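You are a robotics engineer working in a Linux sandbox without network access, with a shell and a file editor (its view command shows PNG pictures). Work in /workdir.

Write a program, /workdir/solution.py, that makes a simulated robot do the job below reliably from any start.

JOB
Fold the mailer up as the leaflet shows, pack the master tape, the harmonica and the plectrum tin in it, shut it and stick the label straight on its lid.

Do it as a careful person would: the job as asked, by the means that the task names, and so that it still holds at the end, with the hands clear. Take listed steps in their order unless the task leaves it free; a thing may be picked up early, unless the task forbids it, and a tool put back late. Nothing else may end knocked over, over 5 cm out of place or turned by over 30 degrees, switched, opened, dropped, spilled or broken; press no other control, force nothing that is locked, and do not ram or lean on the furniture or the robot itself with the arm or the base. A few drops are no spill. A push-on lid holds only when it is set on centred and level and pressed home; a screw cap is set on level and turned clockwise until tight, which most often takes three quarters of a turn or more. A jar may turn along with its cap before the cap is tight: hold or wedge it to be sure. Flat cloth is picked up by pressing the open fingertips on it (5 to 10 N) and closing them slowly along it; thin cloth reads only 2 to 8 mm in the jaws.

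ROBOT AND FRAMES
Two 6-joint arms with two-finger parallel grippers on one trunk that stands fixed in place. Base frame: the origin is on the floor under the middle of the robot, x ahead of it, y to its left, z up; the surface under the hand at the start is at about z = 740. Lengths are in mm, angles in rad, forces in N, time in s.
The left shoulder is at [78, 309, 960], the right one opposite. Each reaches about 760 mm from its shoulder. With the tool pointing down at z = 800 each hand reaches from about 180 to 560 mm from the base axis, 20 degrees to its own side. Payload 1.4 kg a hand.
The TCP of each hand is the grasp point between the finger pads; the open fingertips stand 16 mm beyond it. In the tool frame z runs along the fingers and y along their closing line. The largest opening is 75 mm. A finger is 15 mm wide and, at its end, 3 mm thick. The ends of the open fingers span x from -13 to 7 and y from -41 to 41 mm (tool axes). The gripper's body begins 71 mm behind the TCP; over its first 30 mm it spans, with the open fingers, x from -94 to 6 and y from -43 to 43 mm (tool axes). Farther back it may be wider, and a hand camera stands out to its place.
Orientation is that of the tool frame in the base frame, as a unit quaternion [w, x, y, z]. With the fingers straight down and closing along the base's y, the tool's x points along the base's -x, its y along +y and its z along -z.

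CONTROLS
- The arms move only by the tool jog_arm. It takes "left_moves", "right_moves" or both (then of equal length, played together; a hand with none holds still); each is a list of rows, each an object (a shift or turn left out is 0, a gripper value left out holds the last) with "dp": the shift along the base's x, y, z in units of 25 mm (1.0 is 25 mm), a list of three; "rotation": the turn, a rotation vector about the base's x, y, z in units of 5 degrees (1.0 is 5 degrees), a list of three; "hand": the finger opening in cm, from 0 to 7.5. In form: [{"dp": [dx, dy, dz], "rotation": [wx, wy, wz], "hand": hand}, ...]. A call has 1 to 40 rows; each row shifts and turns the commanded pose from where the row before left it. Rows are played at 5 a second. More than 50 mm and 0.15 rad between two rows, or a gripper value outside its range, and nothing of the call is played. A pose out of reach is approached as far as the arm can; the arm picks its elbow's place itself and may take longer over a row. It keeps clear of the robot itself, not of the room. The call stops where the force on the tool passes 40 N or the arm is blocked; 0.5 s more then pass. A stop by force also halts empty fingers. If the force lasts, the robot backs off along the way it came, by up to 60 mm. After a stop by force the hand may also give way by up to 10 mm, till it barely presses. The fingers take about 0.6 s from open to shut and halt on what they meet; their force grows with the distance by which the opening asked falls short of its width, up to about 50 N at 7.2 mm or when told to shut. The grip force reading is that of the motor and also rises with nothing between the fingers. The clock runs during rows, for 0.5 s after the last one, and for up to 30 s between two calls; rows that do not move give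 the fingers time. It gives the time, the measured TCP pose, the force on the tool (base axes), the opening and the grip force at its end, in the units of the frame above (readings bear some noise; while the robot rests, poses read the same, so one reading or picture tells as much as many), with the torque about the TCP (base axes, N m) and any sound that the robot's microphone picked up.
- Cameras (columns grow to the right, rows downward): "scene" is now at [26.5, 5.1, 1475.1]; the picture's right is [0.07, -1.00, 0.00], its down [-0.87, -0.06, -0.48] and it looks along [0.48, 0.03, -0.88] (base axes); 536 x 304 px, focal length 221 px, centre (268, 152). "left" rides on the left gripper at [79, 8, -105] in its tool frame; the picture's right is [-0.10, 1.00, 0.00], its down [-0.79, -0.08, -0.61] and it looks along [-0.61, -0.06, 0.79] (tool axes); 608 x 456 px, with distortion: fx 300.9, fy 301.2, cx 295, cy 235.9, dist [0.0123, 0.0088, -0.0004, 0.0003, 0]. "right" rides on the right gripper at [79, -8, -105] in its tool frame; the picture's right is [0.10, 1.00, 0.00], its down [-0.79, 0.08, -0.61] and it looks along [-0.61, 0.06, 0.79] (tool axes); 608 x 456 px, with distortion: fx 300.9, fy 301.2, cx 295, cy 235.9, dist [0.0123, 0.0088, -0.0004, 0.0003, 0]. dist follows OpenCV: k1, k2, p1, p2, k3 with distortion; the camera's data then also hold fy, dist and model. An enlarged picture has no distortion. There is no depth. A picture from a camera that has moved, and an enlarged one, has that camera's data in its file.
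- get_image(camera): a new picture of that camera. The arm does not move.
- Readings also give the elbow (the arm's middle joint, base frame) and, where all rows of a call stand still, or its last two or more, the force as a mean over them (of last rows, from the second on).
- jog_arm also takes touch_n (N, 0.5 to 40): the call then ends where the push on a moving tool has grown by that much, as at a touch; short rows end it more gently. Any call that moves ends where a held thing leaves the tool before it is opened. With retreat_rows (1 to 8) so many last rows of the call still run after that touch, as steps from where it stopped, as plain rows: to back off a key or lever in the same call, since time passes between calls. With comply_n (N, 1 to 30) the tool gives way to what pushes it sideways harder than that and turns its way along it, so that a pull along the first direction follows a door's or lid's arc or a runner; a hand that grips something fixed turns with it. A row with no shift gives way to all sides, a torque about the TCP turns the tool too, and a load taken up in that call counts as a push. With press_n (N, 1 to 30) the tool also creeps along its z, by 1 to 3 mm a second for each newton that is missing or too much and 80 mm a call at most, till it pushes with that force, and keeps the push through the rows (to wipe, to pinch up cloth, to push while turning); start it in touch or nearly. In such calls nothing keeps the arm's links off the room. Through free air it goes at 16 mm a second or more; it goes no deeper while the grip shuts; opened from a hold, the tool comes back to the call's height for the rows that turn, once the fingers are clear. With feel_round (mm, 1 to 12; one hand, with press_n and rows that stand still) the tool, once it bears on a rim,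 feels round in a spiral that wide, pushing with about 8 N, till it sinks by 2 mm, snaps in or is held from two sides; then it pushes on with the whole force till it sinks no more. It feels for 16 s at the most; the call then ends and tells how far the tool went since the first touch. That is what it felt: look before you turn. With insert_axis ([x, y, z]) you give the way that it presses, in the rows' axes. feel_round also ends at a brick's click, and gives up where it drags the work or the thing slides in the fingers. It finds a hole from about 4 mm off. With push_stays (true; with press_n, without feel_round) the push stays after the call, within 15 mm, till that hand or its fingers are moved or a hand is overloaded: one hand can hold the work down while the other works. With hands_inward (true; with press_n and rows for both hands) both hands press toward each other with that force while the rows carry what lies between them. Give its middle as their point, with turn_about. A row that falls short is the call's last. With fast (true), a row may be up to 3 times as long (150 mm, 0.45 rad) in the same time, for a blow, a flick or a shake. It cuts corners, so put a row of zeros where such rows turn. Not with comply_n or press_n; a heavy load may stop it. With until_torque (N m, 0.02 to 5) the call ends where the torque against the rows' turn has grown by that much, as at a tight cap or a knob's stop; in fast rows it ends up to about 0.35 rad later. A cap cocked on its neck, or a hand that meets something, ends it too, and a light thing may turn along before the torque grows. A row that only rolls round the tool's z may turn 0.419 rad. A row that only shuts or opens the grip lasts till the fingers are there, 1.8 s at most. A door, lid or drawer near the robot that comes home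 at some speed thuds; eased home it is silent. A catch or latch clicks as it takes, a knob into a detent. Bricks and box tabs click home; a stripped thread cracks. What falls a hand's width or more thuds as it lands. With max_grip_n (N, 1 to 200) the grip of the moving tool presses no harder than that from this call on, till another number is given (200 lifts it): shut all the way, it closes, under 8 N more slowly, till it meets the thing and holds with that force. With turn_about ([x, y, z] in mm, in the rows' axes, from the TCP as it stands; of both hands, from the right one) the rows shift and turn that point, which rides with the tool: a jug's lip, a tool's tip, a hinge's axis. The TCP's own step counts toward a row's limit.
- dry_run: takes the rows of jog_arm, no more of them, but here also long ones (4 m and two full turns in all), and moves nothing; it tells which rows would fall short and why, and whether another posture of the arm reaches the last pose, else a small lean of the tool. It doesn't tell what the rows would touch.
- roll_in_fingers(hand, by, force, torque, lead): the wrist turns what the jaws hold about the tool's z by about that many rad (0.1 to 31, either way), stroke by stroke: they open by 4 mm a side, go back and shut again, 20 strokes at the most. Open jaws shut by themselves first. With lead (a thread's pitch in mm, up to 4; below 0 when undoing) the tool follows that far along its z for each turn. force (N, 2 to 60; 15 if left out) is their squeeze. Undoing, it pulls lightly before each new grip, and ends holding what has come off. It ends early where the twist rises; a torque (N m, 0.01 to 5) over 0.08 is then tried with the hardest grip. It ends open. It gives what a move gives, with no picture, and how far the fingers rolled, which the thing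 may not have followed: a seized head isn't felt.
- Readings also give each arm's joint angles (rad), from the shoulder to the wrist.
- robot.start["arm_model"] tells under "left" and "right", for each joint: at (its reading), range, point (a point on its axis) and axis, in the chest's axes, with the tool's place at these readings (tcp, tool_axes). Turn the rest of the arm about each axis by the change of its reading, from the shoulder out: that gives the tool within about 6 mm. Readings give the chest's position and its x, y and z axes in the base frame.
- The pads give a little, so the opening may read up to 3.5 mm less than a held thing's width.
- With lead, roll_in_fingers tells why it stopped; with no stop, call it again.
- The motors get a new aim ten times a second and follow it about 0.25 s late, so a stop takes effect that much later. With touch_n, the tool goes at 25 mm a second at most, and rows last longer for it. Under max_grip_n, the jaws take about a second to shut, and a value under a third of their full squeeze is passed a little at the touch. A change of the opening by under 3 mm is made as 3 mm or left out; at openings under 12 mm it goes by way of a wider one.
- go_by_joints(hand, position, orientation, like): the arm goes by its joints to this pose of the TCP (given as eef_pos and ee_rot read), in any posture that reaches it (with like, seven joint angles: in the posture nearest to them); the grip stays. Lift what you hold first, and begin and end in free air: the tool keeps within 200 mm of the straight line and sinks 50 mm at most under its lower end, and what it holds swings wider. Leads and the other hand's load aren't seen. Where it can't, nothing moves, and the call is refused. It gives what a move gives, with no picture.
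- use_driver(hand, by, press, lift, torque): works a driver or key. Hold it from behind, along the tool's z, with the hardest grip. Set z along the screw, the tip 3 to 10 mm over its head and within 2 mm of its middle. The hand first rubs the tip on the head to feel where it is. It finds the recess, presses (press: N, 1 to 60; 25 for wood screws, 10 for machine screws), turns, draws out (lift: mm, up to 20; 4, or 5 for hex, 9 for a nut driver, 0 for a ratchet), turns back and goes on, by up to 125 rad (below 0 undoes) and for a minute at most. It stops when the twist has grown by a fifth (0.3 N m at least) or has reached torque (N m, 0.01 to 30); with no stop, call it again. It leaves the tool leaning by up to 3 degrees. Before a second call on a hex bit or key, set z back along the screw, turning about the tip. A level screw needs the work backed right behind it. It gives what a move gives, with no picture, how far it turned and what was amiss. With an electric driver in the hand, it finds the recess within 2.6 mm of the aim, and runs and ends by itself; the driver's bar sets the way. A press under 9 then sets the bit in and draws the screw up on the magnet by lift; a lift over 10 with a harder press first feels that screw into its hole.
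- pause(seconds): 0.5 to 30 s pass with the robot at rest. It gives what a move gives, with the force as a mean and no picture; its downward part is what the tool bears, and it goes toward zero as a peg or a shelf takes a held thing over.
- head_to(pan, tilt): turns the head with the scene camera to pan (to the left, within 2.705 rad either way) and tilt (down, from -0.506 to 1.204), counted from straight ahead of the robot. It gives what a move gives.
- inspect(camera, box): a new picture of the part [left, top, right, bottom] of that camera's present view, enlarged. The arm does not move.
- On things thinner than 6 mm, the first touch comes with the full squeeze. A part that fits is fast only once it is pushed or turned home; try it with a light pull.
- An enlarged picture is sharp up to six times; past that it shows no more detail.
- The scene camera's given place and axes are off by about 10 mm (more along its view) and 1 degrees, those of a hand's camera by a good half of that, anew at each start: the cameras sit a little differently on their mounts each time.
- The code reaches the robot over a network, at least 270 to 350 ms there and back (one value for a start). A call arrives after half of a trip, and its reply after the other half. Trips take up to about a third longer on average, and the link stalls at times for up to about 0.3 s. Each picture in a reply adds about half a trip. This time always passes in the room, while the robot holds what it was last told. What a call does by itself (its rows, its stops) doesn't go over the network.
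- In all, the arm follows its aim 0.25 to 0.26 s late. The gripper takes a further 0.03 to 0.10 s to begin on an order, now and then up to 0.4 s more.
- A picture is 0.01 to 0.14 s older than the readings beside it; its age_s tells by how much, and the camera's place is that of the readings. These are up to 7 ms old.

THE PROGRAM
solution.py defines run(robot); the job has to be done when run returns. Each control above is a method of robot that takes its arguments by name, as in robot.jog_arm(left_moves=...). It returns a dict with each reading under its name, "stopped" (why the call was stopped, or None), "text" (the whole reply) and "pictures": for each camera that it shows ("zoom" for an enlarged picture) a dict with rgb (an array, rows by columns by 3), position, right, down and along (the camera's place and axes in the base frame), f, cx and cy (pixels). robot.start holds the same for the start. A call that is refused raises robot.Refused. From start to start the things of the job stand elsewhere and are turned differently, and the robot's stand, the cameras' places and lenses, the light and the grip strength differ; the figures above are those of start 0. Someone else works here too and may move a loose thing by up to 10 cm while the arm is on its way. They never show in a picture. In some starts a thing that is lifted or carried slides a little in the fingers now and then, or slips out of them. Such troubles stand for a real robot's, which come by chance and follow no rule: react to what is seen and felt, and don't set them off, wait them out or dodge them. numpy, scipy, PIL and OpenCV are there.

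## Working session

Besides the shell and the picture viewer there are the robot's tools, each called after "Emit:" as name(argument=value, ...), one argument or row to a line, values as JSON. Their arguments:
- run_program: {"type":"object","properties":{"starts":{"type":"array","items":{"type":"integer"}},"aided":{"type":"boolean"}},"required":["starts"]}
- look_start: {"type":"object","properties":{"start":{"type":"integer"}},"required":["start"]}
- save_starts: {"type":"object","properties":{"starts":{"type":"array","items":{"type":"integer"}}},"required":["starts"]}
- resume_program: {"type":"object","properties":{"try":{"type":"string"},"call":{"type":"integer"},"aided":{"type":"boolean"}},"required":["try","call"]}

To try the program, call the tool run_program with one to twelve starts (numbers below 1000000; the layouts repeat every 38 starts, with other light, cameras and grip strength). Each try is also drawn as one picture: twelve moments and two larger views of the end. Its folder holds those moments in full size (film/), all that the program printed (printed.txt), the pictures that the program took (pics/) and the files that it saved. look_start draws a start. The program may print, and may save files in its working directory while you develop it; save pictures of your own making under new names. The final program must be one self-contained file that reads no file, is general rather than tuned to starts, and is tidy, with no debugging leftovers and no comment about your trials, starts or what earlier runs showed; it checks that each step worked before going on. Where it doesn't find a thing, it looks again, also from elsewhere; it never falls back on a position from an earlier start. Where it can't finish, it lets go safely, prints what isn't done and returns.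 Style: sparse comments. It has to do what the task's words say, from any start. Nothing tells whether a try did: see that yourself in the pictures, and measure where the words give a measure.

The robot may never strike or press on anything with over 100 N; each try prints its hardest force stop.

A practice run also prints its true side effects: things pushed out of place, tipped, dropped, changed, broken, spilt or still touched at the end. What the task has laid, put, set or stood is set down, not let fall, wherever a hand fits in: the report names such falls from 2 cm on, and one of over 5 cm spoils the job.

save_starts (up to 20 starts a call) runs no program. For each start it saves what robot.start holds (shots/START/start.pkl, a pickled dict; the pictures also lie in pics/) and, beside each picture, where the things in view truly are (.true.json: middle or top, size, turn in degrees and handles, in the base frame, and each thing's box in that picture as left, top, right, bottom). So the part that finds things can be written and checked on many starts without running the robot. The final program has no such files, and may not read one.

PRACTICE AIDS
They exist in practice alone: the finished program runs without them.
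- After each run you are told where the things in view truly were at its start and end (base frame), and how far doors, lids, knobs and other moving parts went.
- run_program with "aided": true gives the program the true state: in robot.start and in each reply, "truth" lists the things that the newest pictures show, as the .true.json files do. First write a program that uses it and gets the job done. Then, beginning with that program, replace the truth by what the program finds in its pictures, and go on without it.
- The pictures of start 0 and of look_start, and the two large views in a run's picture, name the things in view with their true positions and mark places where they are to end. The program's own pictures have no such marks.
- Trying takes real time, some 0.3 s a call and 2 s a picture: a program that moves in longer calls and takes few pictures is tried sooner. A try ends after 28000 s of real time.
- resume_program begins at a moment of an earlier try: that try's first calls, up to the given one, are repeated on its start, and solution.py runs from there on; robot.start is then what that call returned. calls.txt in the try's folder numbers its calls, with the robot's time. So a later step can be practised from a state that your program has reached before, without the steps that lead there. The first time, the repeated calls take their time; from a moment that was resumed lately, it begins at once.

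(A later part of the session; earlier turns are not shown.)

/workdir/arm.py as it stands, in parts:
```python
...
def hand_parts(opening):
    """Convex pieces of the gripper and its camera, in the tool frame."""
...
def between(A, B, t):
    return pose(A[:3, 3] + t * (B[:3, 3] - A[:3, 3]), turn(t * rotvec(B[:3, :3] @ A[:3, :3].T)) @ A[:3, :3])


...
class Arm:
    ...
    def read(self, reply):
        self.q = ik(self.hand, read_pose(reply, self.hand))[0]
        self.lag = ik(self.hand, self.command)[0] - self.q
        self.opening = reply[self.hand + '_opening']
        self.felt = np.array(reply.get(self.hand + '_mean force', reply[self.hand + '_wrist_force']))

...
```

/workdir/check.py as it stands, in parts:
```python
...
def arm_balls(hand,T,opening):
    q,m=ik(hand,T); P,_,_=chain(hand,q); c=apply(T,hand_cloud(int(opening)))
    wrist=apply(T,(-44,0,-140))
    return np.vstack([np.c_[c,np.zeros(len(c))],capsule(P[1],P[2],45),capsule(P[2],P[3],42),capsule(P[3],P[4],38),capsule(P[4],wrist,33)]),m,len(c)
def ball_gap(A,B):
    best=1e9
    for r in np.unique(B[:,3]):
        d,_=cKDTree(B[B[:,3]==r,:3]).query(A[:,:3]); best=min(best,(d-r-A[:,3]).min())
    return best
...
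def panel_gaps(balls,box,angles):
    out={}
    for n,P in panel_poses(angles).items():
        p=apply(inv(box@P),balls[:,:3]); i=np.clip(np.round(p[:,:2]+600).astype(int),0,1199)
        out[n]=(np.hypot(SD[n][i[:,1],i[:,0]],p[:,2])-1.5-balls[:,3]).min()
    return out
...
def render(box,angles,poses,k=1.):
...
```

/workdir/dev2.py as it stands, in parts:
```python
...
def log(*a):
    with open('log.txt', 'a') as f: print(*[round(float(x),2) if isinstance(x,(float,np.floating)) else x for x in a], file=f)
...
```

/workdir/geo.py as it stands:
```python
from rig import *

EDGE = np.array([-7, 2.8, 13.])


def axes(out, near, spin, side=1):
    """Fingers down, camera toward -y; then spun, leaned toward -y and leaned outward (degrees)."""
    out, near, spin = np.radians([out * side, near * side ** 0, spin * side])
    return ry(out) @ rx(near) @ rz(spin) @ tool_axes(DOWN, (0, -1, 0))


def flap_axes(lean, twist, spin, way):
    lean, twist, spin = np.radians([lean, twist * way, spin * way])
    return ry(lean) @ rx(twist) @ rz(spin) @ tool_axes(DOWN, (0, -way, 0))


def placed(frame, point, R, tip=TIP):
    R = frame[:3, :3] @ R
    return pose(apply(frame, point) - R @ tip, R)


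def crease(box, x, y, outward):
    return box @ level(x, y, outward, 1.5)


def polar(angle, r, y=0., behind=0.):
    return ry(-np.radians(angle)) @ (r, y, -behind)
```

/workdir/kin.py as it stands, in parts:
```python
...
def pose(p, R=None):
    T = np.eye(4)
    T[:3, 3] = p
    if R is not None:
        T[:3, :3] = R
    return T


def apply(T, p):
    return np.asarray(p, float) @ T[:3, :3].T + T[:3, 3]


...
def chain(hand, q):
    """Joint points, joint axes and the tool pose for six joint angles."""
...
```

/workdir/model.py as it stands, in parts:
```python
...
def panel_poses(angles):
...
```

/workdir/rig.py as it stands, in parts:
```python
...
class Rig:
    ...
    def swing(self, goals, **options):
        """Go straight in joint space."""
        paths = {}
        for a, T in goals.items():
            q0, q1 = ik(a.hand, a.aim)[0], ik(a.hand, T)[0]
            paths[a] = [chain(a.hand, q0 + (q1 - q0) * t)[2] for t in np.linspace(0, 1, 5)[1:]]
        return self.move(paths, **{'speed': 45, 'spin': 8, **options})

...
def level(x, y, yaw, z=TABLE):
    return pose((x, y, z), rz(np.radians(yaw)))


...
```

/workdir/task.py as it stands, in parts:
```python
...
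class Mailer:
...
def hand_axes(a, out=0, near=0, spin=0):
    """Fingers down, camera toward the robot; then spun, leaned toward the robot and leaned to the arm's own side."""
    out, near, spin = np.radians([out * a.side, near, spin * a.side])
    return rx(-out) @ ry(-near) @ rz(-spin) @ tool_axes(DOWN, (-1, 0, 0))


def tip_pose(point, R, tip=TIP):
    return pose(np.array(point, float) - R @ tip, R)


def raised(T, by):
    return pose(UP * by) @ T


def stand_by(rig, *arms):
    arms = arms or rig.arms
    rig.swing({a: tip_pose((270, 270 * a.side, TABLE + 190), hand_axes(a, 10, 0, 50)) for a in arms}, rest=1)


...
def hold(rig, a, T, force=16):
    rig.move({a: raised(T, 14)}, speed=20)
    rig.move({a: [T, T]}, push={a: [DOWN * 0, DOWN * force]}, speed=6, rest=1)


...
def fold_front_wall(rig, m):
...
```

```bash
cd /workdir && cat $(ls -d runs/* | tail -1)/log.txt | cut -c1-190 | head -30; python3 -c "
import pickle
o=pickle.load(open('runs/030_start21/probe.pkl','rb'))
for x in o[:3]: print(x[2][:400])"
```

```text
under -5.4 3.81 back=1.3 lid=2.1 tuck=0.3
sweep (63, 200, 5, 72, 15, 1) back=54.4 front=0.2 wingL=0.2 lid=12.0 tuck=3.6
sweep (141, 60, 5, 42, 15, 10) back=140.2 front=0.2 bearL=-10.5 wingL=0.2 lid=-5.7 bearR=-10.5
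sweep (40, 140, 5, 55, 15, 0) back=78.6 front=0.2 bearL=-10.5 wingL=0.2 lid=0.2 bearR=-0.8 tuck=-1.3
locate [408.7  51. ] 179.77 {'back': 80, 'lid': -2} moved [-0.   0.2  0.7] sd [1.4 1.3 0.2 0.9 1.3] 705 1093
CHECKPOINT back call 100 t 204.6
under -4.89 -23.75 back=77.3 front=1.1 bearL=-0.8 lid=0.2 bearR=-0.8
under -7.89 0.73 back=76.2 front=9.5 bearL=-0.8 lid=0.2 bearR=-0.8
  TIGHT 115 hands 10 joint margins [41.5 64.7]
sweep (141, 56, -22, 45, 0, 10) back=76.2 front=139.3 bearL=-0.8 fearL=-8.6 lid=0.2 bearR=-0.8 fearR=-8.6
sweep (60, 130, -22, 25, 0, 0) back=76.2 front=80.6 bearL=-0.8 fearL=-0.7 lid=0.2 bearR=-0.8 fearR=-0.7
locate [410.3  44.2] 176.11 {'back': 78, 'lid': -2, 'front': 82} moved [-1.6  6.8 -3.7] sd [1.5 1.4 0.2 0.9 1.3 0.8] 684 1143
front=80.6 lid=0.2 fearR=-0.7 tuck=-1.2
CHECKPOINT front call 121 t 258.0
left hand would fall short: row 1, 2 (row 1: joint 4 at its end (1 is at the shoulder); short by 163.0 mm and 0.0 rad; no clear posture reaches the last pose from here; it does with the tool turned by [0.262, -0.035, 0.017] rad about the base axes)
right hand would fall short: row 1, 2 (row 1: the arm would meet the robot's body; short by 12.0 mm and 0.192 rad; no clear posture reaches the last po
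left hand would fall short: row 1, 2 (row 1: joint 4 at its end (1 is at the shoulder); short by 163.0 mm and 0.0 rad; no clear posture reaches the last pose from here; it does with the tool turned by [0.262, -0.035, 0.017] rad about the base axes)
left hand would fall short: row 1, 2 (row 1: joint 4 at its end (1 is at the shoulder); short by 163.0 mm and 0.0 rad; no clear posture reaches the last pose from here; it does with the tool turned by [0.262, -0.035, 0.017] rad about the base axes)
```

```bash
cd /workdir && python3 - <<'E'
from check import *
import re
o=pickle.load(open('runs/030_start21/probe.pkl','rb'))
k=0
for A,B,t in o:
    l=[x for x in t.split('\n') if x.startswith('right')]
    mm=l and re.search(r'row 2 \(row 2: (.*?); short by ([\d.]+) mm and ([\d.]+)',l[0])
    if mm and 'body' in mm.group(1):
        T=between(A,B,1-float(mm.group(2))/500); q=ik('right',T)[0]; P=chain('right',q)[0]
        if k<26: print(mm.group(3),'q',np.degrees(q).round(),'elbow',P[2].round(),'j3',P[3].round(),'cam',apply(T,(90,0,-118)).round())
        k+=1
    elif k<3: print('  ',l and l[0][:130])
E
```

```text
   right hand would fall short: row 1, 2 (row 1: the arm would meet the robot's body; short by 12.0 mm and 0.192 rad; no clear postur
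   []
   []
   right hand would fall short: row 2 (row 2: the arm can't take that pose from this posture; short by 62.0 mm and 0.0 rad; no clear 
   right hand would fall short: row 2 (row 2: the arm can't take that pose from this posture; short by 40.0 mm and 0.0 rad; no clear 
   []
   right hand would fall short: row 2 (row 2: the arm can't take that pose from this posture; short by 118.0 mm and 0.0 rad; no clear
   right hand would fall short: row 2 (row 2: the arm can't take that pose from this posture; short by 6.0 mm and 0.0 rad; no clear p
   []
   []
   right hand would fall short: row 2 (row 2: the arm can't take that pose from this posture; short by 90.0 mm and 0.0 rad; no clear 
   right hand would fall short: row 2 (row 2: the arm can't take that pose from this posture; short by 57.0 mm and 0.0 rad; no clear 
   []
   []
   right hand would fall short: row 2 (row 2: the arm can't take that pose from this posture; short by 77.0 mm and 0.0 rad; no clear 
   []
   []
   []
   right hand would fall short: row 2 (row 2: the arm is stretched; short by 8.0 mm and 0.0 rad; no clear posture reaches the last po
   right hand would fall short: row 2 (row 2: the arm can't take that pose from this posture; short by 111.0 mm and 0.0 rad; no clear
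   right hand would fall short: row 2 (row 2: the arm can't take that pose from this posture; short by 6.0 mm and 0.0 rad; no clear p
   right hand would fall short: row 2 (row 2: the arm can't take that pose from this posture; short by 12.0 mm and 0.0 rad; no clear 
   []
   right hand would fall short: row 2 (row 2: the arm can't take that pose from this posture; short by 72.0 mm and 0.0 rad; no clear 
   right hand would fall short: row 2 (row 2: the arm is stretched; short by 4.0 mm and 0.0 rad; no clear posture reaches the last po
   right hand would fall short: row 2 (row 2: the arm is stretched; short by 60.0 mm and 0.0 rad; no clear posture reaches the last p
   []
   []
   right hand would fall short: row 2 (row 2: joint 4 at its end (1 is at the shoulder); short by 139.0 mm and 0.0 rad; no clear post
   []
   right hand would fall short: row 2 (row 2: the arm can't take that pose from this posture; short by 138.0 mm and 0.0 rad; no clear
   right hand would fall short: row 2 (row 2: the arm can't take that pose from this posture; short by 150.0 mm and 0.0 rad; no clear
   right hand would fall short: row 1, 2 (row 1: the arm would meet the robot's body; short by 22.0 mm and 0.297 rad; no clear postur
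   []
   []
   right hand would fall short: row 2 (row 2: the arm can't take that pose from this posture; short by 128.0 mm and 0.0 rad; no clear
   right hand would fall short: row 2 (row 2: joint 4 at its end (1 is at the shoulder); short by 96.0 mm and 0.0 rad; no clear postu
   right hand would fall short: row 2 (row 2: the arm can't take that pose from this posture; short by 162.0 mm and 0.0 rad; no clear
   right hand would fall short: row 2 (row 2: the arm can't take that pose from this posture; short by 81.0 mm and 0.0 rad; no clear 
   []
   right hand would fall short: row 2 (row 2: the arm can't take that pose from this posture; short by 98.0 mm and 0.0 rad; no clear 
   right hand would fall short: row 2 (row 2: the arm can't take that pose from this posture; short by 62.0 mm and 0.0 rad; no clear 
   []
   []
   []
   right hand would fall short: row 2 (row 2: the arm can't take that pose from this posture; short by 69.0 mm and 0.0 rad; no clear 
   right hand would fall short: row 2 (row 2: the arm can't take that pose from this posture; short by 84.0 mm and 0.0 rad; no clear 
   []
   right hand would fall short: row 2 (row 2: the arm can't take that pose from this posture; short by 104.0 mm and 0.0 rad; no clear
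   right hand would fall short: row 2 (row 2: the arm can't take that pose from this posture; short by 5.0 mm and 0.0 rad; no clear p
   []
   right hand would fall short: row 1, 2 (row 1: the arm would meet the robot's body; short by 18.0 mm and 0.105 rad; no clear postur
   []
   []
   right hand would fall short: row 2 (row 2: the arm can't take that pose from this posture; short by 27.0 mm and 0.0 rad; no clear 
   []
   right hand would fall short: row 2 (row 2: the arm can't take that pose from this posture; short by 88.0 mm and 0.0 rad; no clear 
   right hand would fall short: row 2 (row 2: the arm can't take that pose from this posture; short by 86.0 mm and 0.0 rad; no clear 
   []
   []
```

```bash
cd /workdir && python3 - <<'E'
from check import *
import re
def show(T,tag):
    q=ik('right',T)[0]; P=chain('right',q)[0]
    print(tag,'q',np.degrees(q).round(),'elb',P[2].round(),'j3',P[3].round(),'cam',apply(T,(90,0,-118)).round(),'tip',apply(T,TIP).round())
for A,B,t in pickle.load(open('runs/030_start21/probe.pkl','rb')):
    l=[x for x in t.split('\n') if x.startswith('right')]
    if l and 'body' in l[0]: show(A,re.search(r'short by ([\d.]+) mm and ([\d.]+)',l[0]).group(0))
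for _,A,B,t in pickle.load(open('runs/020_start21/probe.pkl','rb'))[120:]:
    l=[x for x in t.split('\n') if x.startswith('right')]
    mm=l and re.search(r'row 2 \(row 2: (.*?); short by ([\d.]+) mm and ([\d.]+)',l[0])
    if mm and 'body' in mm.group(1): show(between(A,B,1-float(mm.group(2))/280),'old')
r=[r for r in pickle.load(open('runs/023_start21/rec.pkl','rb')) if r['n']==103][0]
print(r['reply']['text'][-900:-300]); show(r['arms'][1]['at'],'at'); print(r['arms'][0]['at'][:3,3])
E
```

```text
short by 12.0 mm and 0.192 q [-12. -14. 143.  49.  64.   5.] elb [  18. -291. 1216.] j3 [ 241. -339. 1109.] cam [ 122. -280.  992.] tip [ 223. -250.  871.]
short by 22.0 mm and 0.297 q [ 17. -49. 159.  30.  94.   4.] elb [-112. -353. 1132.] j3 [ 128. -279. 1105.] cam [ 105. -280.  925.] tip [ 257. -250.  881.]
short by 18.0 mm and 0.105 q [  1.  13. 153.  -5.  78.  13.] elb [ 138. -299. 1217.] j3 [ 258. -298.  995.] cam [ 174. -260.  842.] tip [ 301. -250.  745.]
old q [ 49.  22. 158. -42.  81.  -6.] elb [ 137. -210. 1205.] j3 [ 176. -164.  960.] cam [ 170. -180.  778.] tip [246. -44. 740.]
old q [ 98.   0. 129.  31. 124.  49.] elb [  57. -280. 1224.] j3 [  23.  -54. 1118.] cam [-31. -83. 928.] tip [ 87.  15. 879.]
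old q [ 49.  29. 124.   2.  93.  68.] elb [ 156. -189. 1192.] j3 [ 264.  -63. 1002.] cam [179.  24. 863.] tip [303.  30. 761.]
old q [ 70.  20. 127.  16. 105. -16.] elb [  99. -196. 1208.] j3 [ 163.  -24. 1035.] cam [ 177. -126.  891.] tip [229. -15. 787.]
old q [ 46.  27. 133. -15.  85.  34.] elb [ 158. -198. 1195.] j3 [253. -99. 983.] cam [178. -63. 825.] tip [301.  11. 753.]
old q [ 58.  27. 130.  13.  83.  78.] elb [ 134. -182. 1195.] j3 [215. -54. 993.] cam [ 95.  11. 884.] tip [177.  11. 746.]
old q [ 67.  10. 123.  32.  92.  21.] elb [  85. -241. 1220.] j3 [ 173.  -37. 1100.] cam [ 96. -99. 947.] tip [174.  -7. 842.]
old q [ 52.  33. 111.  30. 108.  66.] elb [ 161. -172. 1182.] j3 [ 281.  -20. 1019.] cam [178.  14. 856.] tip [301. -23. 759.]
old q [ 38.  -1. 159.  -4.  62.  47.] elb [  71. -292. 1224.] j3 [ 189. -199. 1021.] cam [  81. -144.  918.] tip [172. -65. 812.]
old q [ 41.  15. 160. -26.  66. -17.] elb [ 125. -243. 1215.] j3 [ 188. -187.  977.] cam [ 169. -224.  796.] tip [216. -79. 746.]
old q [ 28.   1. 153. -13.  57.  12.] elb [  82. -288. 1224.] j3 [ 223. -213. 1029.] cam [ 163. -187.  870.] tip [263. -68. 829.]
old q [ 74.  11. 147. -20. 119. -22.] elb [  80. -231. 1219.] j3 [ 121.  -92. 1012.] cam [ 177. -142.  862.] tip [254.  -9. 816.]
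old q [ 99.  -8. 146.   2. 111.  -7.] elb [  63. -319. 1221.] j3 [  30. -113. 1079.] cam [  67. -137.  907.] tip [ 81.  18. 865.]
old q [ 74.  26. 129.   9. 133.  -6.] elb [  98. -170. 1197.] j3 [142. -19. 999.] cam [ 155. -130.  868.] tip [267. -45. 790.]
old q [ 59.  34. 110.  46.  81.  -6.] elb [ 145. -157. 1180.] j3 [ 244.   11. 1019.] cam [ 173. -123.  918.] tip [181. -51. 774.]
old q [ 57.  36. 111.  43.  79.  23.] elb [ 155. -154. 1174.] j3 [ 256.   -0. 1002.] cam [128. -85. 913.] tip [166. -42. 763.]
old q [ 50.  21. 136.  21.  80.  44.] elb [ 134. -212. 1206.] j3 [ 230.  -98. 1003.] cam [  93. -104.  895.] tip [166. -79. 754.]
old q [ 39.  24. 136.  -4.  80.  56.] elb [ 160. -220. 1201.] j3 [ 269. -134.  991.] cam [174. -59. 867.] tip [286. -32. 755.]
old q [ 44.   1. 161. -22.  60. -18.] elb [  78. -283. 1224.] j3 [ 173. -192. 1009.] cam [ 173. -208.  823.] tip [204. -52. 798.]
old q [ 65. -22. 162.   5. 110.  77.] elb [  26. -373. 1204.] j3 [ 112. -188. 1056.] cam [ 45. -80. 905.] tip [190. -68. 837.]
old q [ 66.  24. 128.   3.  93. -38.] elb [ 111. -182. 1201.] j3 [ 179.  -28. 1013.] cam [ 239. -102.  862.] tip [245.  29. 769.]
old q [ 76.  12. 117.  42. 113.  68.] elb [  78. -228. 1218.] j3 [ 132.   -5. 1114.] cam [ 35.  -5. 940.] tip [171.  10. 856.]
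old q [ 91.  -2. 132.  44. 134. 105.] elb [  60. -291. 1224.] j3 [  56.  -64. 1116.] cam [ -4.  -6. 923.] tip [151. -22. 884.]
old q [ 83.   8. 127.  34. 128. 100.] elb [  67. -243. 1221.] j3 [  94.  -30. 1088.] cam [ 29.  37. 902.] tip [179.  12. 850.]
old q [ 58. -27. 164.  -1.  80. -13.] elb [   7. -384. 1195.] j3 [ 119. -206. 1056.] cam [ 133. -222.  874.] tip [178. -71. 842.]
old q [ 58.   8. 141.   9.  88.  46.] elb [  91. -250. 1221.] j3 [ 185. -102. 1040.] cam [ 79. -88. 895.] tip [186. -29. 790.]
old q [ 72.  17. 136.  11. 123. -11.] elb [  90. -208. 1213.] j3 [ 142.  -50. 1023.] cam [ 158. -158.  889.] tip [251. -63. 798.]
old q [ 40.  27. 154. -44.  71.  13.] elb [ 168. -210. 1195.] j3 [ 212. -174.  949.] cam [ 167. -153.  780.] tip [271. -36. 741.]
old q [ 46.  -8. 163. -10.  78.  59.] elb [  48. -312. 1221.] j3 [ 159. -199. 1024.] cam [  71. -114.  904.] tip [190. -60. 811.]
 823.3]
left_ee_rot: [0.017, 0.115, 0.993, 0.008]
left_wrist_force: [-3.7, 1.4, 0.8]
left_ft_torque: [-0.07, 0.02, -0.01]
left_opening: 0.0
left_grip_force: 40.1
left_joint angles: [0.3, 0.689, 0.0, 1.524, 0.899, 1.593, 0.07]
left_elbow: [238.9, 244.0, 1164.0]
right_eef_pos: [344.2, 50.9, 763.1]
right_ee_rot: [0.281, 0.016, 0.959, 0.024]
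right_wrist_force: [-1.3, 0.0, 19.4]
right_ft_torque: [-0.04, 0.0, -0.01]
right_opening: 0.0
right_grip_force: 38.9
right_joint angles: [0.977, 0.719, 0.0, 1.796, 0.25, 2.012, 0.925]
right_elbow: [169.0, -139.2, 1159.0]
right hand out of reach, approached as f
at q [ 53.  44. 100.  17. 114.  48.] elb [ 183. -138. 1150.] j3 [299.  15. 987.] cam [222.  31. 808.] tip [367.  32. 737.]
[434.6 187.8 822.7]
```

```bash
cd /workdir
python3 - <<'E'
s=open('task.py').read()
s+='''

def carry(rig, m, path):
    """Slide the mailer along by its front wall."""
    R = rig.right
    wall = m.angles['front']
    F = crease(m.T, 0, -56.5, -90)
    grasp = inv(m.T) @ placed(F, polar(wall, 46, 30), flap_axes(90 - wall, 20, 0, -1))
    grasp = grasp
    above = pose(-50 * grasp[:3, 2]) @ grasp
    rig.swing({R: raised(m.T @ above, 60)}, grip={R: 36})
    rig.move({R: [m.T @ above, m.T @ grasp]}, speed=15, rest=1)
    rig.move({}, grip={R: 0}, rest=3)
    log('pinch', R.opening)
    rig.move({R: [B @ grasp for B in path]}, speed=15, spin=5, rest=1)
    m.T = path[-1]
    rig.move({}, grip={R: 36}, rest=2)
    rig.move({R: [m.T @ above, raised(m.T @ above, 40)]})


def side_frame(m, a):
    """The crease of the side wall on this arm's side; y runs toward the lid on the right, toward the front on the left."""
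    return crease(m.T, -83.3 * a.side, 0, 90 + 90 * a.side)


def fold_ear(rig, m, a, end):
    F, way = side_frame(m, a), -a.side
    wall = m.angles['back' if end > 0 else 'front']
    root = 56.5 + 18 / np.tan(np.radians(wall))

    def at(angle, r=37, behind=3):
        x, _, y = polar(angle, r, 0, behind)
        return placed(F, (x - 3.3, (root - y) * end * way, 17), flap_axes(55, 18, 0, way), (6 if end > 0 else -4, 0, 16))

    def push(angle, force):
        x, _, y = polar(angle + 90, force)
        return F[:3, :3] @ (x, -y * end * way, 0)
    clear = 16 if end > 0 else 26
    rig.move({a: [raised(at(0, 95, clear), 25), at(0, 70, clear), at(0, 39, clear - 6)]}, grip={a: 0}, speed=25)
    steps = [(0, 0), (20, 2), (45, 3), (70, 3.5), (95, 4), (120, 5), (143, 7)]
    rig.move({a: [at(angle) for angle, _ in steps]}, push={a: [push(*s) for s in steps]}, speed=9, rest=20)
    log('ear', rig.angles())
    rig.move({a: [at(120), at(95), at(70), raised(at(60, 37, 45), 15)]}, push={a: [push(120, 2), push(95, 0)]}, speed=15)
    m.angles[('bear' if end > 0 else 'fear') + a.hand[0].upper()] = 82
    log('ear', rig.angles())


def hold_floor(rig, m, a, x=0, force=20):
    rest = tip_pose(apply(m.T, (x, 0, 2)), hand_axes(a, 35, 0, 90))
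    rig.swing({a: pose(m.T[:3, :3] @ (-60 * a.side, -10, 110)) @ rest}, grip={a: 0})
    hold(rig, a, rest, force)
'''
s=s.replace("    grasp = grasp\n","").replace("flap_axes(90 - wall, 20, 0, -1))","flap_axes(90 - wall, 20, 0, -1))")
open('task.py','w').write(s)
E
cat > fake.py <<'E'
"""Run production moves offline and report clearances."""
from check import *
import task, arm
from scipy.spatial.distance import cdist
class FArm:
    def __init__(s,h): s.hand,s.side=h,SIDE[h]; s.push=np.zeros(3); s.opening=s.grip=0; s.aim=task.tip_pose((270,270*s.side,930),task.hand_axes(s,10,0,50))
    at=property(lambda s:s.aim)
    yielding=Arm.yielding
    def margin(s,T): return ik(s.hand,T)[1]
class Fake(Rig):
    def __init__(s,m,skip=()): s.left,s.right=s.arms=[FArm(h) for h in HANDS]; s.m=m; s.skip=skip; s.states=[]; s.n=0
    def angles(s): return ''
    def settle(s,*a,**k): pass
    def move(s,goals,speed=30,spin=7,grip=None,push=None,rest=0,**o):
        import inspect
        grip,push=grip or {},push or {}
        goals={a:[g] if isinstance(g,np.ndarray) else list(g) for a,g in goals.items()}
        for a in(*grip,*push): goals.setdefault(a,[a.aim])
        for a in grip: a.opening=a.grip=grip[a]
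        W={}
        def worst(k,v,info=''):
            if v<W.get(k,(1e9,))[0]: W[k]=(v,info)
        for i in range(max(map(len,goals.values()))):
            A={a:a.aim for a in goals}
            for t in(.34,.67,1):
                for a,g in goals.items():
                    a.aim=between(A[a],g[min(i,len(g)-1)],t); F=np.reshape(push.get(a,a.push),(-1,3)); a.push=F[min(i,len(F)-1)]
                B=[arm_balls(a.hand,a.aim,a.opening) for a in s.arms]
                d=ball_gap(B[0][0],B[1][0])
                if d<W.get('hands',(35,))[0]:
                    P,Q=B[0][0][::3],B[1][0][::3]; D=cdist(P[:,:3],Q[:,:3])-P[:,3:]-Q[:,3]; u,v=np.unravel_index(D.argmin(),D.shape)
                    W['hands']=(d,f'wp{i} L{apply(inv(s.left.aim),P[u,:3]).round()} R{apply(inv(s.right.aim),Q[v,:3]).round()}')
                for a,(b,mg,n) in zip(s.arms,B):
                    if a not in goals: continue
                    q=ik(a.hand,a.aim)[0]; u=q+a.yielding(q,a.push); mm=np.minimum(u-Q_LOW,Q_HIGH-u)
                    if min(mg,mm.min())<.1: worst(a.hand[0]+'joint',np.degrees(min(mg,mm.min())),f'wp{i} j{mm.argmin()}')
                    c=apply(chain(a.hand,u)[2],np.vstack(hand_parts(a.opening))); body=np.maximum(c[:,0]-150,c[:,2]-855).min()
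                    if body<20: worst(a.hand[0]+'body',body,f'wp{i}')
                    loc=apply(inv(a.aim),b[:,:3])[:,2]; tb=(b[loc<-45,2]-b[loc<-45,3]).min()-740
                    if tb<25: worst(a.hand[0]+'table',tb,f'wp{i}')
                    for k,v in panel_gaps(b[loc<-6],s.m.T,s.m.angles).items():
                        if v<8 and k not in s.skip and panel_poses(s.m.angles)[k][2,2]<.99: worst(a.hand[0]+k,v,f'wp{i}')
        s.n+=1; s.states.append((s.m.T,dict(s.m.angles),{a.hand:(a.aim,a.opening) for a in s.arms}))
        f=[x for x in inspect.stack()[1:4] if x.function not in('swing',)][0]
        if W: print(s.n-1,f.function,f.lineno,'; '.join(f'{k} {v:.0f} {i}' for k,(v,i) in W.items()))
    def draw(s,*ks): cv2.imwrite('view/a.png',np.vstack([render(*s.states[k]) for k in ks]))
task.log=lambda *a:None
E
cat > t3.py <<'E'
from fake import *
from task import *
m=Mailer(level(405,50,180)); g=Fake(m); L,R=g.arms
m.angles['back']=78
fold_front_wall(g,m); stand_by(g); m.angles['front']=81
print('carry')
carry(g,m,[level(405-10*t,50-50*t,180+90*t) for t in np.linspace(0,1,7)[1:]]); stand_by(g)
print('ears'); hold_floor(g,m,L); g.skip=('bearR',); fold_ear(g,m,R,1); g.skip=('fearR',); fold_ear(g,m,R,-1)
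E
python3 t3.py
```

```text
0 fold_front_wall 130 rtuck 3 wp2
9 sweep 108 hands 13 wp4 L[  2. -44. -66.] R[-94.  44. -75.]
10 sweep 108 hands 20 wp0 L[  6. -27. -49.] R[-94.  44. -66.]
12 stand_by 28 rtuck 3 wp1
carry
13 carry 147 rtuck -1 wp2; rjoint -6 wp3 j3; hands 29 wp3 L[-94. -41. -86.] R[ -44.    0. -166.]
14 carry 148 hands 16 wp0 L[-93. -28. -55.] R[ -41.   -4. -165.]; rjoint -4 wp0 j3
15 carry 149 hands 30 wp0 L[-94. -30. -74.] R[ -66.  -16. -235.]; rfront -1 wp0
16 carry 151 hands 32 wp0 L[-94. -44. -71.] R[ -64.  -18. -235.]; rfront -1 wp0; rwingR -1 wp5; rlid -1 wp5; rback -1 wp5; rbearR -1 wp5; rtuck -1 wp5
ears
24 fold_ear 177 rwingR -1 wp6; rback 1 wp6; rfearR 4 wp6
25 fold_ear 179 rback 5 wp0; rwingR -1 wp0
26 fold_ear 175 rbody 16 wp1
27 fold_ear 177 rfront 4 wp6
28 fold_ear 179 rfront 8 wp0
```

```bash
cd /workdir; ls; wc -l *.py
```

```text
__pycache__
an1.pkl
an1.py
an2.py
an3.py
an4.py
an5.py
an6.py
an7.py
an8.py
arm.py
check.py
dev.py
dev2.py
draw.py
fake.py
geo.py
kin.py
layouts.py
model.py
mont.py
pics
recs.py
rect.py
rig.py
runs
shots
solution.py
start0
start21.py
t1.py
t2.py
t3.py
task.py
view
   20 an1.py
   25 an2.py
   14 an3.py
   12 an4.py
   11 an5.py
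   10 an6.py
   11 an7.py
   12 an8.py
  118 arm.py
   63 check.py
   68 dev.py
   55 dev2.py
    7 draw.py
   47 fake.py
   27 geo.py
   95 kin.py
   26 layouts.py
  183 model.py
   19 mont.py
    6 recs.py
   23 rect.py
  279 rig.py
   27 solution.py
    6 start21.py
   18 t1.py
   25 t2.py
    8 t3.py
  187 task.py
 1402 total
```

```bash
cd /workdir; cat task.py geo.py
```

```text
from geo import *


class Mailer:
    def __init__(self, T):
        self.T, self.angles = T, {}

    def points(self, names=None):
        return outline_points(self.T, self.angles, names)


def hand_axes(a, out=0, near=0, spin=0):
    """Fingers down, camera toward the robot; then spun, leaned toward the robot and leaned to the arm's own side."""
    out, near, spin = np.radians([out * a.side, near, spin * a.side])
    return rx(-out) @ ry(-near) @ rz(-spin) @ tool_axes(DOWN, (-1, 0, 0))


def tip_pose(point, R, tip=TIP):
    return pose(np.array(point, float) - R @ tip, R)


def raised(T, by):
    return pose(UP * by) @ T


def stand_by(rig, *arms):
    arms = arms or rig.arms
    rig.swing({a: tip_pose((270, 270 * a.side, TABLE + 190), hand_axes(a, 10, 0, 50)) for a in arms}, rest=1)


def locate(rig, m, free=None, slop=(8, 8, 3), cameras=('scene', *HANDS)):
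    """Fit the mailer's place, and the angles of the free panels, to new pictures."""
    free = free or {}
    views = [rig.zoom(m.points()) if c == 'scene' else rig.look(c) for c in cameras]
    k = 3 + len(free)

    def state(x):
        angles = {**m.angles, **{n: m.angles.get(n, 0) + d for n, d in zip(free, x[3:])}}
        return m.T @ level(*x[:3], 0), angles, [v.T @ nudge(x[k + 6 * i:]) for i, v in enumerate(views)]
    sigma = [*slop, *free.values()] + [s for c in cameras for s in ([1] * 3 + [.1] * 3 if c == 'scene' else [1.5] * 3 + [.4] * 3)]
    x, C, good, total = fit(views, state, sigma, (30, 20, 12, 7, 4, 3))
    m.T, m.angles, _ = state(x)
    log('locate', m.T[:2, 3], yaw_of(m.T), {n: round(m.angles[n]) for n in free}, 'moved', x[:3], 'sd', np.sqrt(np.diag(C))[:k], good, total)
    return good / max(total, 1)


def pressing_axes(a, p):
    return hand_axes(a, 20, np.clip((np.hypot(p[0] - 60, p[1] - 300 * a.side) - 400) / 4, 0, 33))


def drag(rig, m, path, points, force=7, mu=.5, speed=9):
    """Slide the flat parts over the table under two fingertips."""
    tips = {a: np.array([apply(B, (*points[a], 2)) for B in (m.T, *path)]) for a in rig.arms}
    poses = {a: [tip_pose(p, pressing_axes(a, p)) for p in tips[a]] for a in rig.arms}
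    ways = {a: [unit(d + 1e-6) for d in np.gradient(tips[a], axis=0)] for a in rig.arms}
    rig.swing({a: raised(p[0], 70) for a, p in poses.items()}, grip={a: 0 for a in rig.arms})
    rig.move({a: raised(p[0], 14) for a, p in poses.items()}, speed=20)
    rig.move({a: [p[0]] * 2 for a, p in poses.items()}, push={a: [DOWN * 0, DOWN * force] for a in rig.arms}, speed=6, rest=1)
    rig.move(poses, push={a: force * (DOWN + mu * np.array(ways[a])) for a in rig.arms}, speed=speed, rest=2)
    m.T = path[-1]
    rig.move({a: [raised(p[-1], z) for z in (0, 6, 70)] for a, p in poses.items()}, push={a: [DOWN * 2, DOWN * 0] for a in rig.arms}, speed=20)


def hold(rig, a, T, force=16):
    rig.move({a: raised(T, 14)}, speed=20)
    rig.move({a: [T, T]}, push={a: [DOWN * 0, DOWN * force]}, speed=6, rest=1)


def let_go(rig, a, *then):
    rig.move({a: [a.aim, raised(a.aim, 8), *then]}, push={a: [DOWN * 2, DOWN * 0]}, speed=20)


def flap_normal(F, angle):
    return F[:3, :3] @ polar(angle + 90, 1)


def over_edge(F, way, reach, y):
    return placed(F, (reach + 10, y, 70), flap_axes(9, -10, 7, way), EDGE * (1, way, 1))


def get_under(rig, a, F, way, reach, y, squeeze):
    """Press a fingertip against the edge of a flat flap, lift the flap by friction and twist the tip under it."""
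    tip, push = EDGE * (1, way, 1), -squeeze * F[:3, 0]

    def at(x, z, lean=9, twist=-10, spin=7):
        return placed(F, (x, y, z), flap_axes(lean, twist, spin, way), tip)

    def radius():
        return np.hypot(*apply(inv(F) @ a.at, tip)[::2])
    for lean in (9, 12, 6, 9, 14):
        rig.move({a: at(reach + 10, 16, lean)}, speed=20)
        rig.move({a: [at(reach + 8, z, lean) for z in (8, -.5)]}, speed=5)
        rig.move({a: at(reach, -.5, lean)}, push={a: push + DOWN}, rest=1)
        r = radius()
        steps = [(7, lean, -10, 7), (11, lean, 8, 7), (15, lean, 25, 2), (18, 19, 25, 2), (20, 28, 25, 2)]
        if abs(r - reach) < 10:
            rig.move({a: [at(np.sqrt(r * r - z * z), z, *turns) for z, *turns in steps]}, push={a: push}, speed=6, spin=6)
            log('under', r - reach, radius() - r, rig.angles())
            if radius() > r - 9:
                return rig.move({a: at(np.sqrt(r * r - 32 * 32), 32, 42, 25, 2)}, push={a: push * .7}, speed=6, spin=6)
        rig.move({a: [raised(a.aim, 6), at(reach + 15, 35)]}, push={a: 0 * UP}, speed=15)
    raise Failed('a flap could not be lifted')


def sweep(rig, a, F, way, steps, **options):
    """Push a flap round its crease; a step is (angle, radius, place along the crease, lean, twist, force)."""
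    poses = [placed(F, polar(angle, r, y, 2), flap_axes(lean, twist, 0, way)) for angle, r, y, lean, twist, _ in steps]
    rig.move({a: poses}, push={a: [flap_normal(F, s[0]) * s[5] for s in steps]}, **options)
    log('sweep', steps[-1], rig.angles())


def fold_back_wall(rig, m):
    L, R = rig.arms
    F = crease(m.T, 0, 56.5, 90)
    rest = tip_pose(apply(m.T, (0, -12, 2)), hand_axes(L, 55))
    rig.swing({L: raised(rest, 70), R: over_edge(F, 1, 245, 5)})
    hold(rig, L, rest, 18)
    get_under(rig, R, F, 1, 245, 5, 6.5)
    sweep(rig, R, F, 1, [(14, 234, 5, 58, 22, 0), (24, 228, 5, 68, 20, 0), (36, 220, 5, 70, 15, 1), (50, 212, 5, 72, 15, 1), (63, 200, 5, 72, 15, 1)], speed=16)
    sweep(rig, R, F, 1, [(63, 130, 5, 72, 15, 1), (66, 62, 5, 68, 15, 3), (90, 60, 5, 56, 15, 5), (115, 60, 5, 48, 15, 7), (141, 60, 5, 42, 15, 10)], speed=12, rest=25)
    sweep(rig, R, F, 1, [(115, 60, 5, 48, 15, 3), (90, 60, 5, 56, 15, 0), (60, 70, 5, 62, 15, 0), (40, 140, 5, 55, 15, 0)], speed=15)
    let_go(rig, L, raised(rest, 70))
    m.angles['back'] = 84


def fold_front_wall(rig, m):
    L, R = rig.arms
    F = crease(m.T, 0, -56.5, -90)
    rest = tip_pose(apply(m.T, (35, 15, 2)), hand_axes(R, 0, 24))
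    rig.swing({R: pose(m.T[:3, :3] @ (150, -40, 130)) @ rest, L: over_edge(F, -1, 71, -28)})
    rig.move({R: pose(m.T[:3, :3] @ (10, -25, 70)) @ rest})
    hold(rig, R, rest, 22)
    get_under(rig, L, F, -1, 71, -30, 7.5)
    sweep(rig, L, F, -1, [(45, 60, -25, 52, 20, 3), (65, 56, -22, 50, 10, 4), (90, 56, -22, 48, 0, 5), (115, 56, -22, 46, 0, 7), (141, 56, -22, 45, 0, 10)], speed=10, rest=25)
    sweep(rig, L, F, -1, [(115, 56, -22, 46, 0, 3), (90, 56, -22, 46, 0, 0), (60, 70, -22, 40, 0, 0), (60, 130, -22, 25, 0, 0)], speed=15)
    let_go(rig, R, raised(rest, 90), pose(m.T[:3, :3] @ (150, -20, 130)) @ rest)
    m.angles['front'] = 84


def carry(rig, m, path):
    """Slide the mailer along by its front wall."""
    R = rig.right
    wall = m.angles['front']
    F = crease(m.T, 0, -56.5, -90)
    grasp = inv(m.T) @ placed(F, polar(wall, 46, 30), flap_axes(90 - wall, 20, 0, -1))
    above = pose(-50 * grasp[:3, 2]) @ grasp
    rig.swing({R: raised(m.T @ above, 60)}, grip={R: 36})
    rig.move({R: [m.T @ above, m.T @ grasp]}, speed=15, rest=1)
    rig.move({}, grip={R: 0}, rest=3)
    log('pinch', R.opening)
    rig.move({R: [B @ grasp for B in path]}, speed=15, spin=5, rest=1)
    m.T = path[-1]
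    rig.move({}, grip={R: 36}, rest=2)
    rig.move({R: [m.T @ above, raised(m.T @ above, 40)]})


def side_frame(m, a):
    """The crease of the side wall on this arm's side; y runs toward the lid on the right, toward the front on the left."""
    return crease(m.T, -83.3 * a.side, 0, 90 + 90 * a.side)


def fold_ear(rig, m, a, end):
    F, way = side_frame(m, a), -a.side
    wall = m.angles['back' if end > 0 else 'front']
    root = 56.5 + 18 / np.tan(np.radians(wall))

    def at(angle, r=37, behind=3):
        x, _, y = polar(angle, r, 0, behind)
        return placed(F, (x - 3.3, (root - y) * end * way, 17), flap_axes(55, 18, 0, way), (6 if end > 0 else -4, 0, 16))

    def push(angle, force):
        x, _, y = polar(angle + 90, force)
        return F[:3, :3] @ (x, -y * end * way, 0)
    clear = 16 if end > 0 else 26
    rig.move({a: [raised(at(0, 95, clear), 25), at(0, 70, clear), at(0, 39, clear - 6)]}, grip={a: 0}, speed=25)
    steps = [(0, 0), (20, 2), (45, 3), (70, 3.5), (95, 4), (120, 5), (143, 7)]
    rig.move({a: [at(angle) for angle, _ in steps]}, push={a: [push(*s) for s in steps]}, speed=9, rest=20)
    log('ear', rig.angles())
    rig.move({a: [at(120), at(95), at(70), raised(at(60, 37, 45), 15)]}, push={a: [push(120, 2), push(95, 0)]}, speed=15)
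    m.angles[('bear' if end > 0 else 'fear') + a.hand[0].upper()] = 82
    log('ear', rig.angles())


def hold_floor(rig, m, a, x=0, force=20):
    rest = tip_pose(apply(m.T, (x, 0, 2)), hand_axes(a, 35, 0, 90))
    rig.swing({a: pose(m.T[:3, :3] @ (-60 * a.side, -10, 110)) @ rest}, grip={a: 0})
    hold(rig, a, rest, force)
from rig import *

EDGE = np.array([-7, 2.8, 13.])


def axes(out, near, spin, side=1):
    """Fingers down, camera toward -y; then spun, leaned toward -y and leaned outward (degrees)."""
    out, near, spin = np.radians([out * side, near * side ** 0, spin * side])
    return ry(out) @ rx(near) @ rz(spin) @ tool_axes(DOWN, (0, -1, 0))


def flap_axes(lean, twist, spin, way):
    lean, twist, spin = np.radians([lean, twist * way, spin * way])
    return ry(lean) @ rx(twist) @ rz(spin) @ tool_axes(DOWN, (0, -way, 0))


def placed(frame, point, R, tip=TIP):
    R = frame[:3, :3] @ R
    return pose(apply(frame, point) - R @ tip, R)


def crease(box, x, y, outward):
    return box @ level(x, y, outward, 1.5)


def polar(angle, r, y=0., behind=0.):
    return ry(-np.radians(angle)) @ (r, y, -behind)
```

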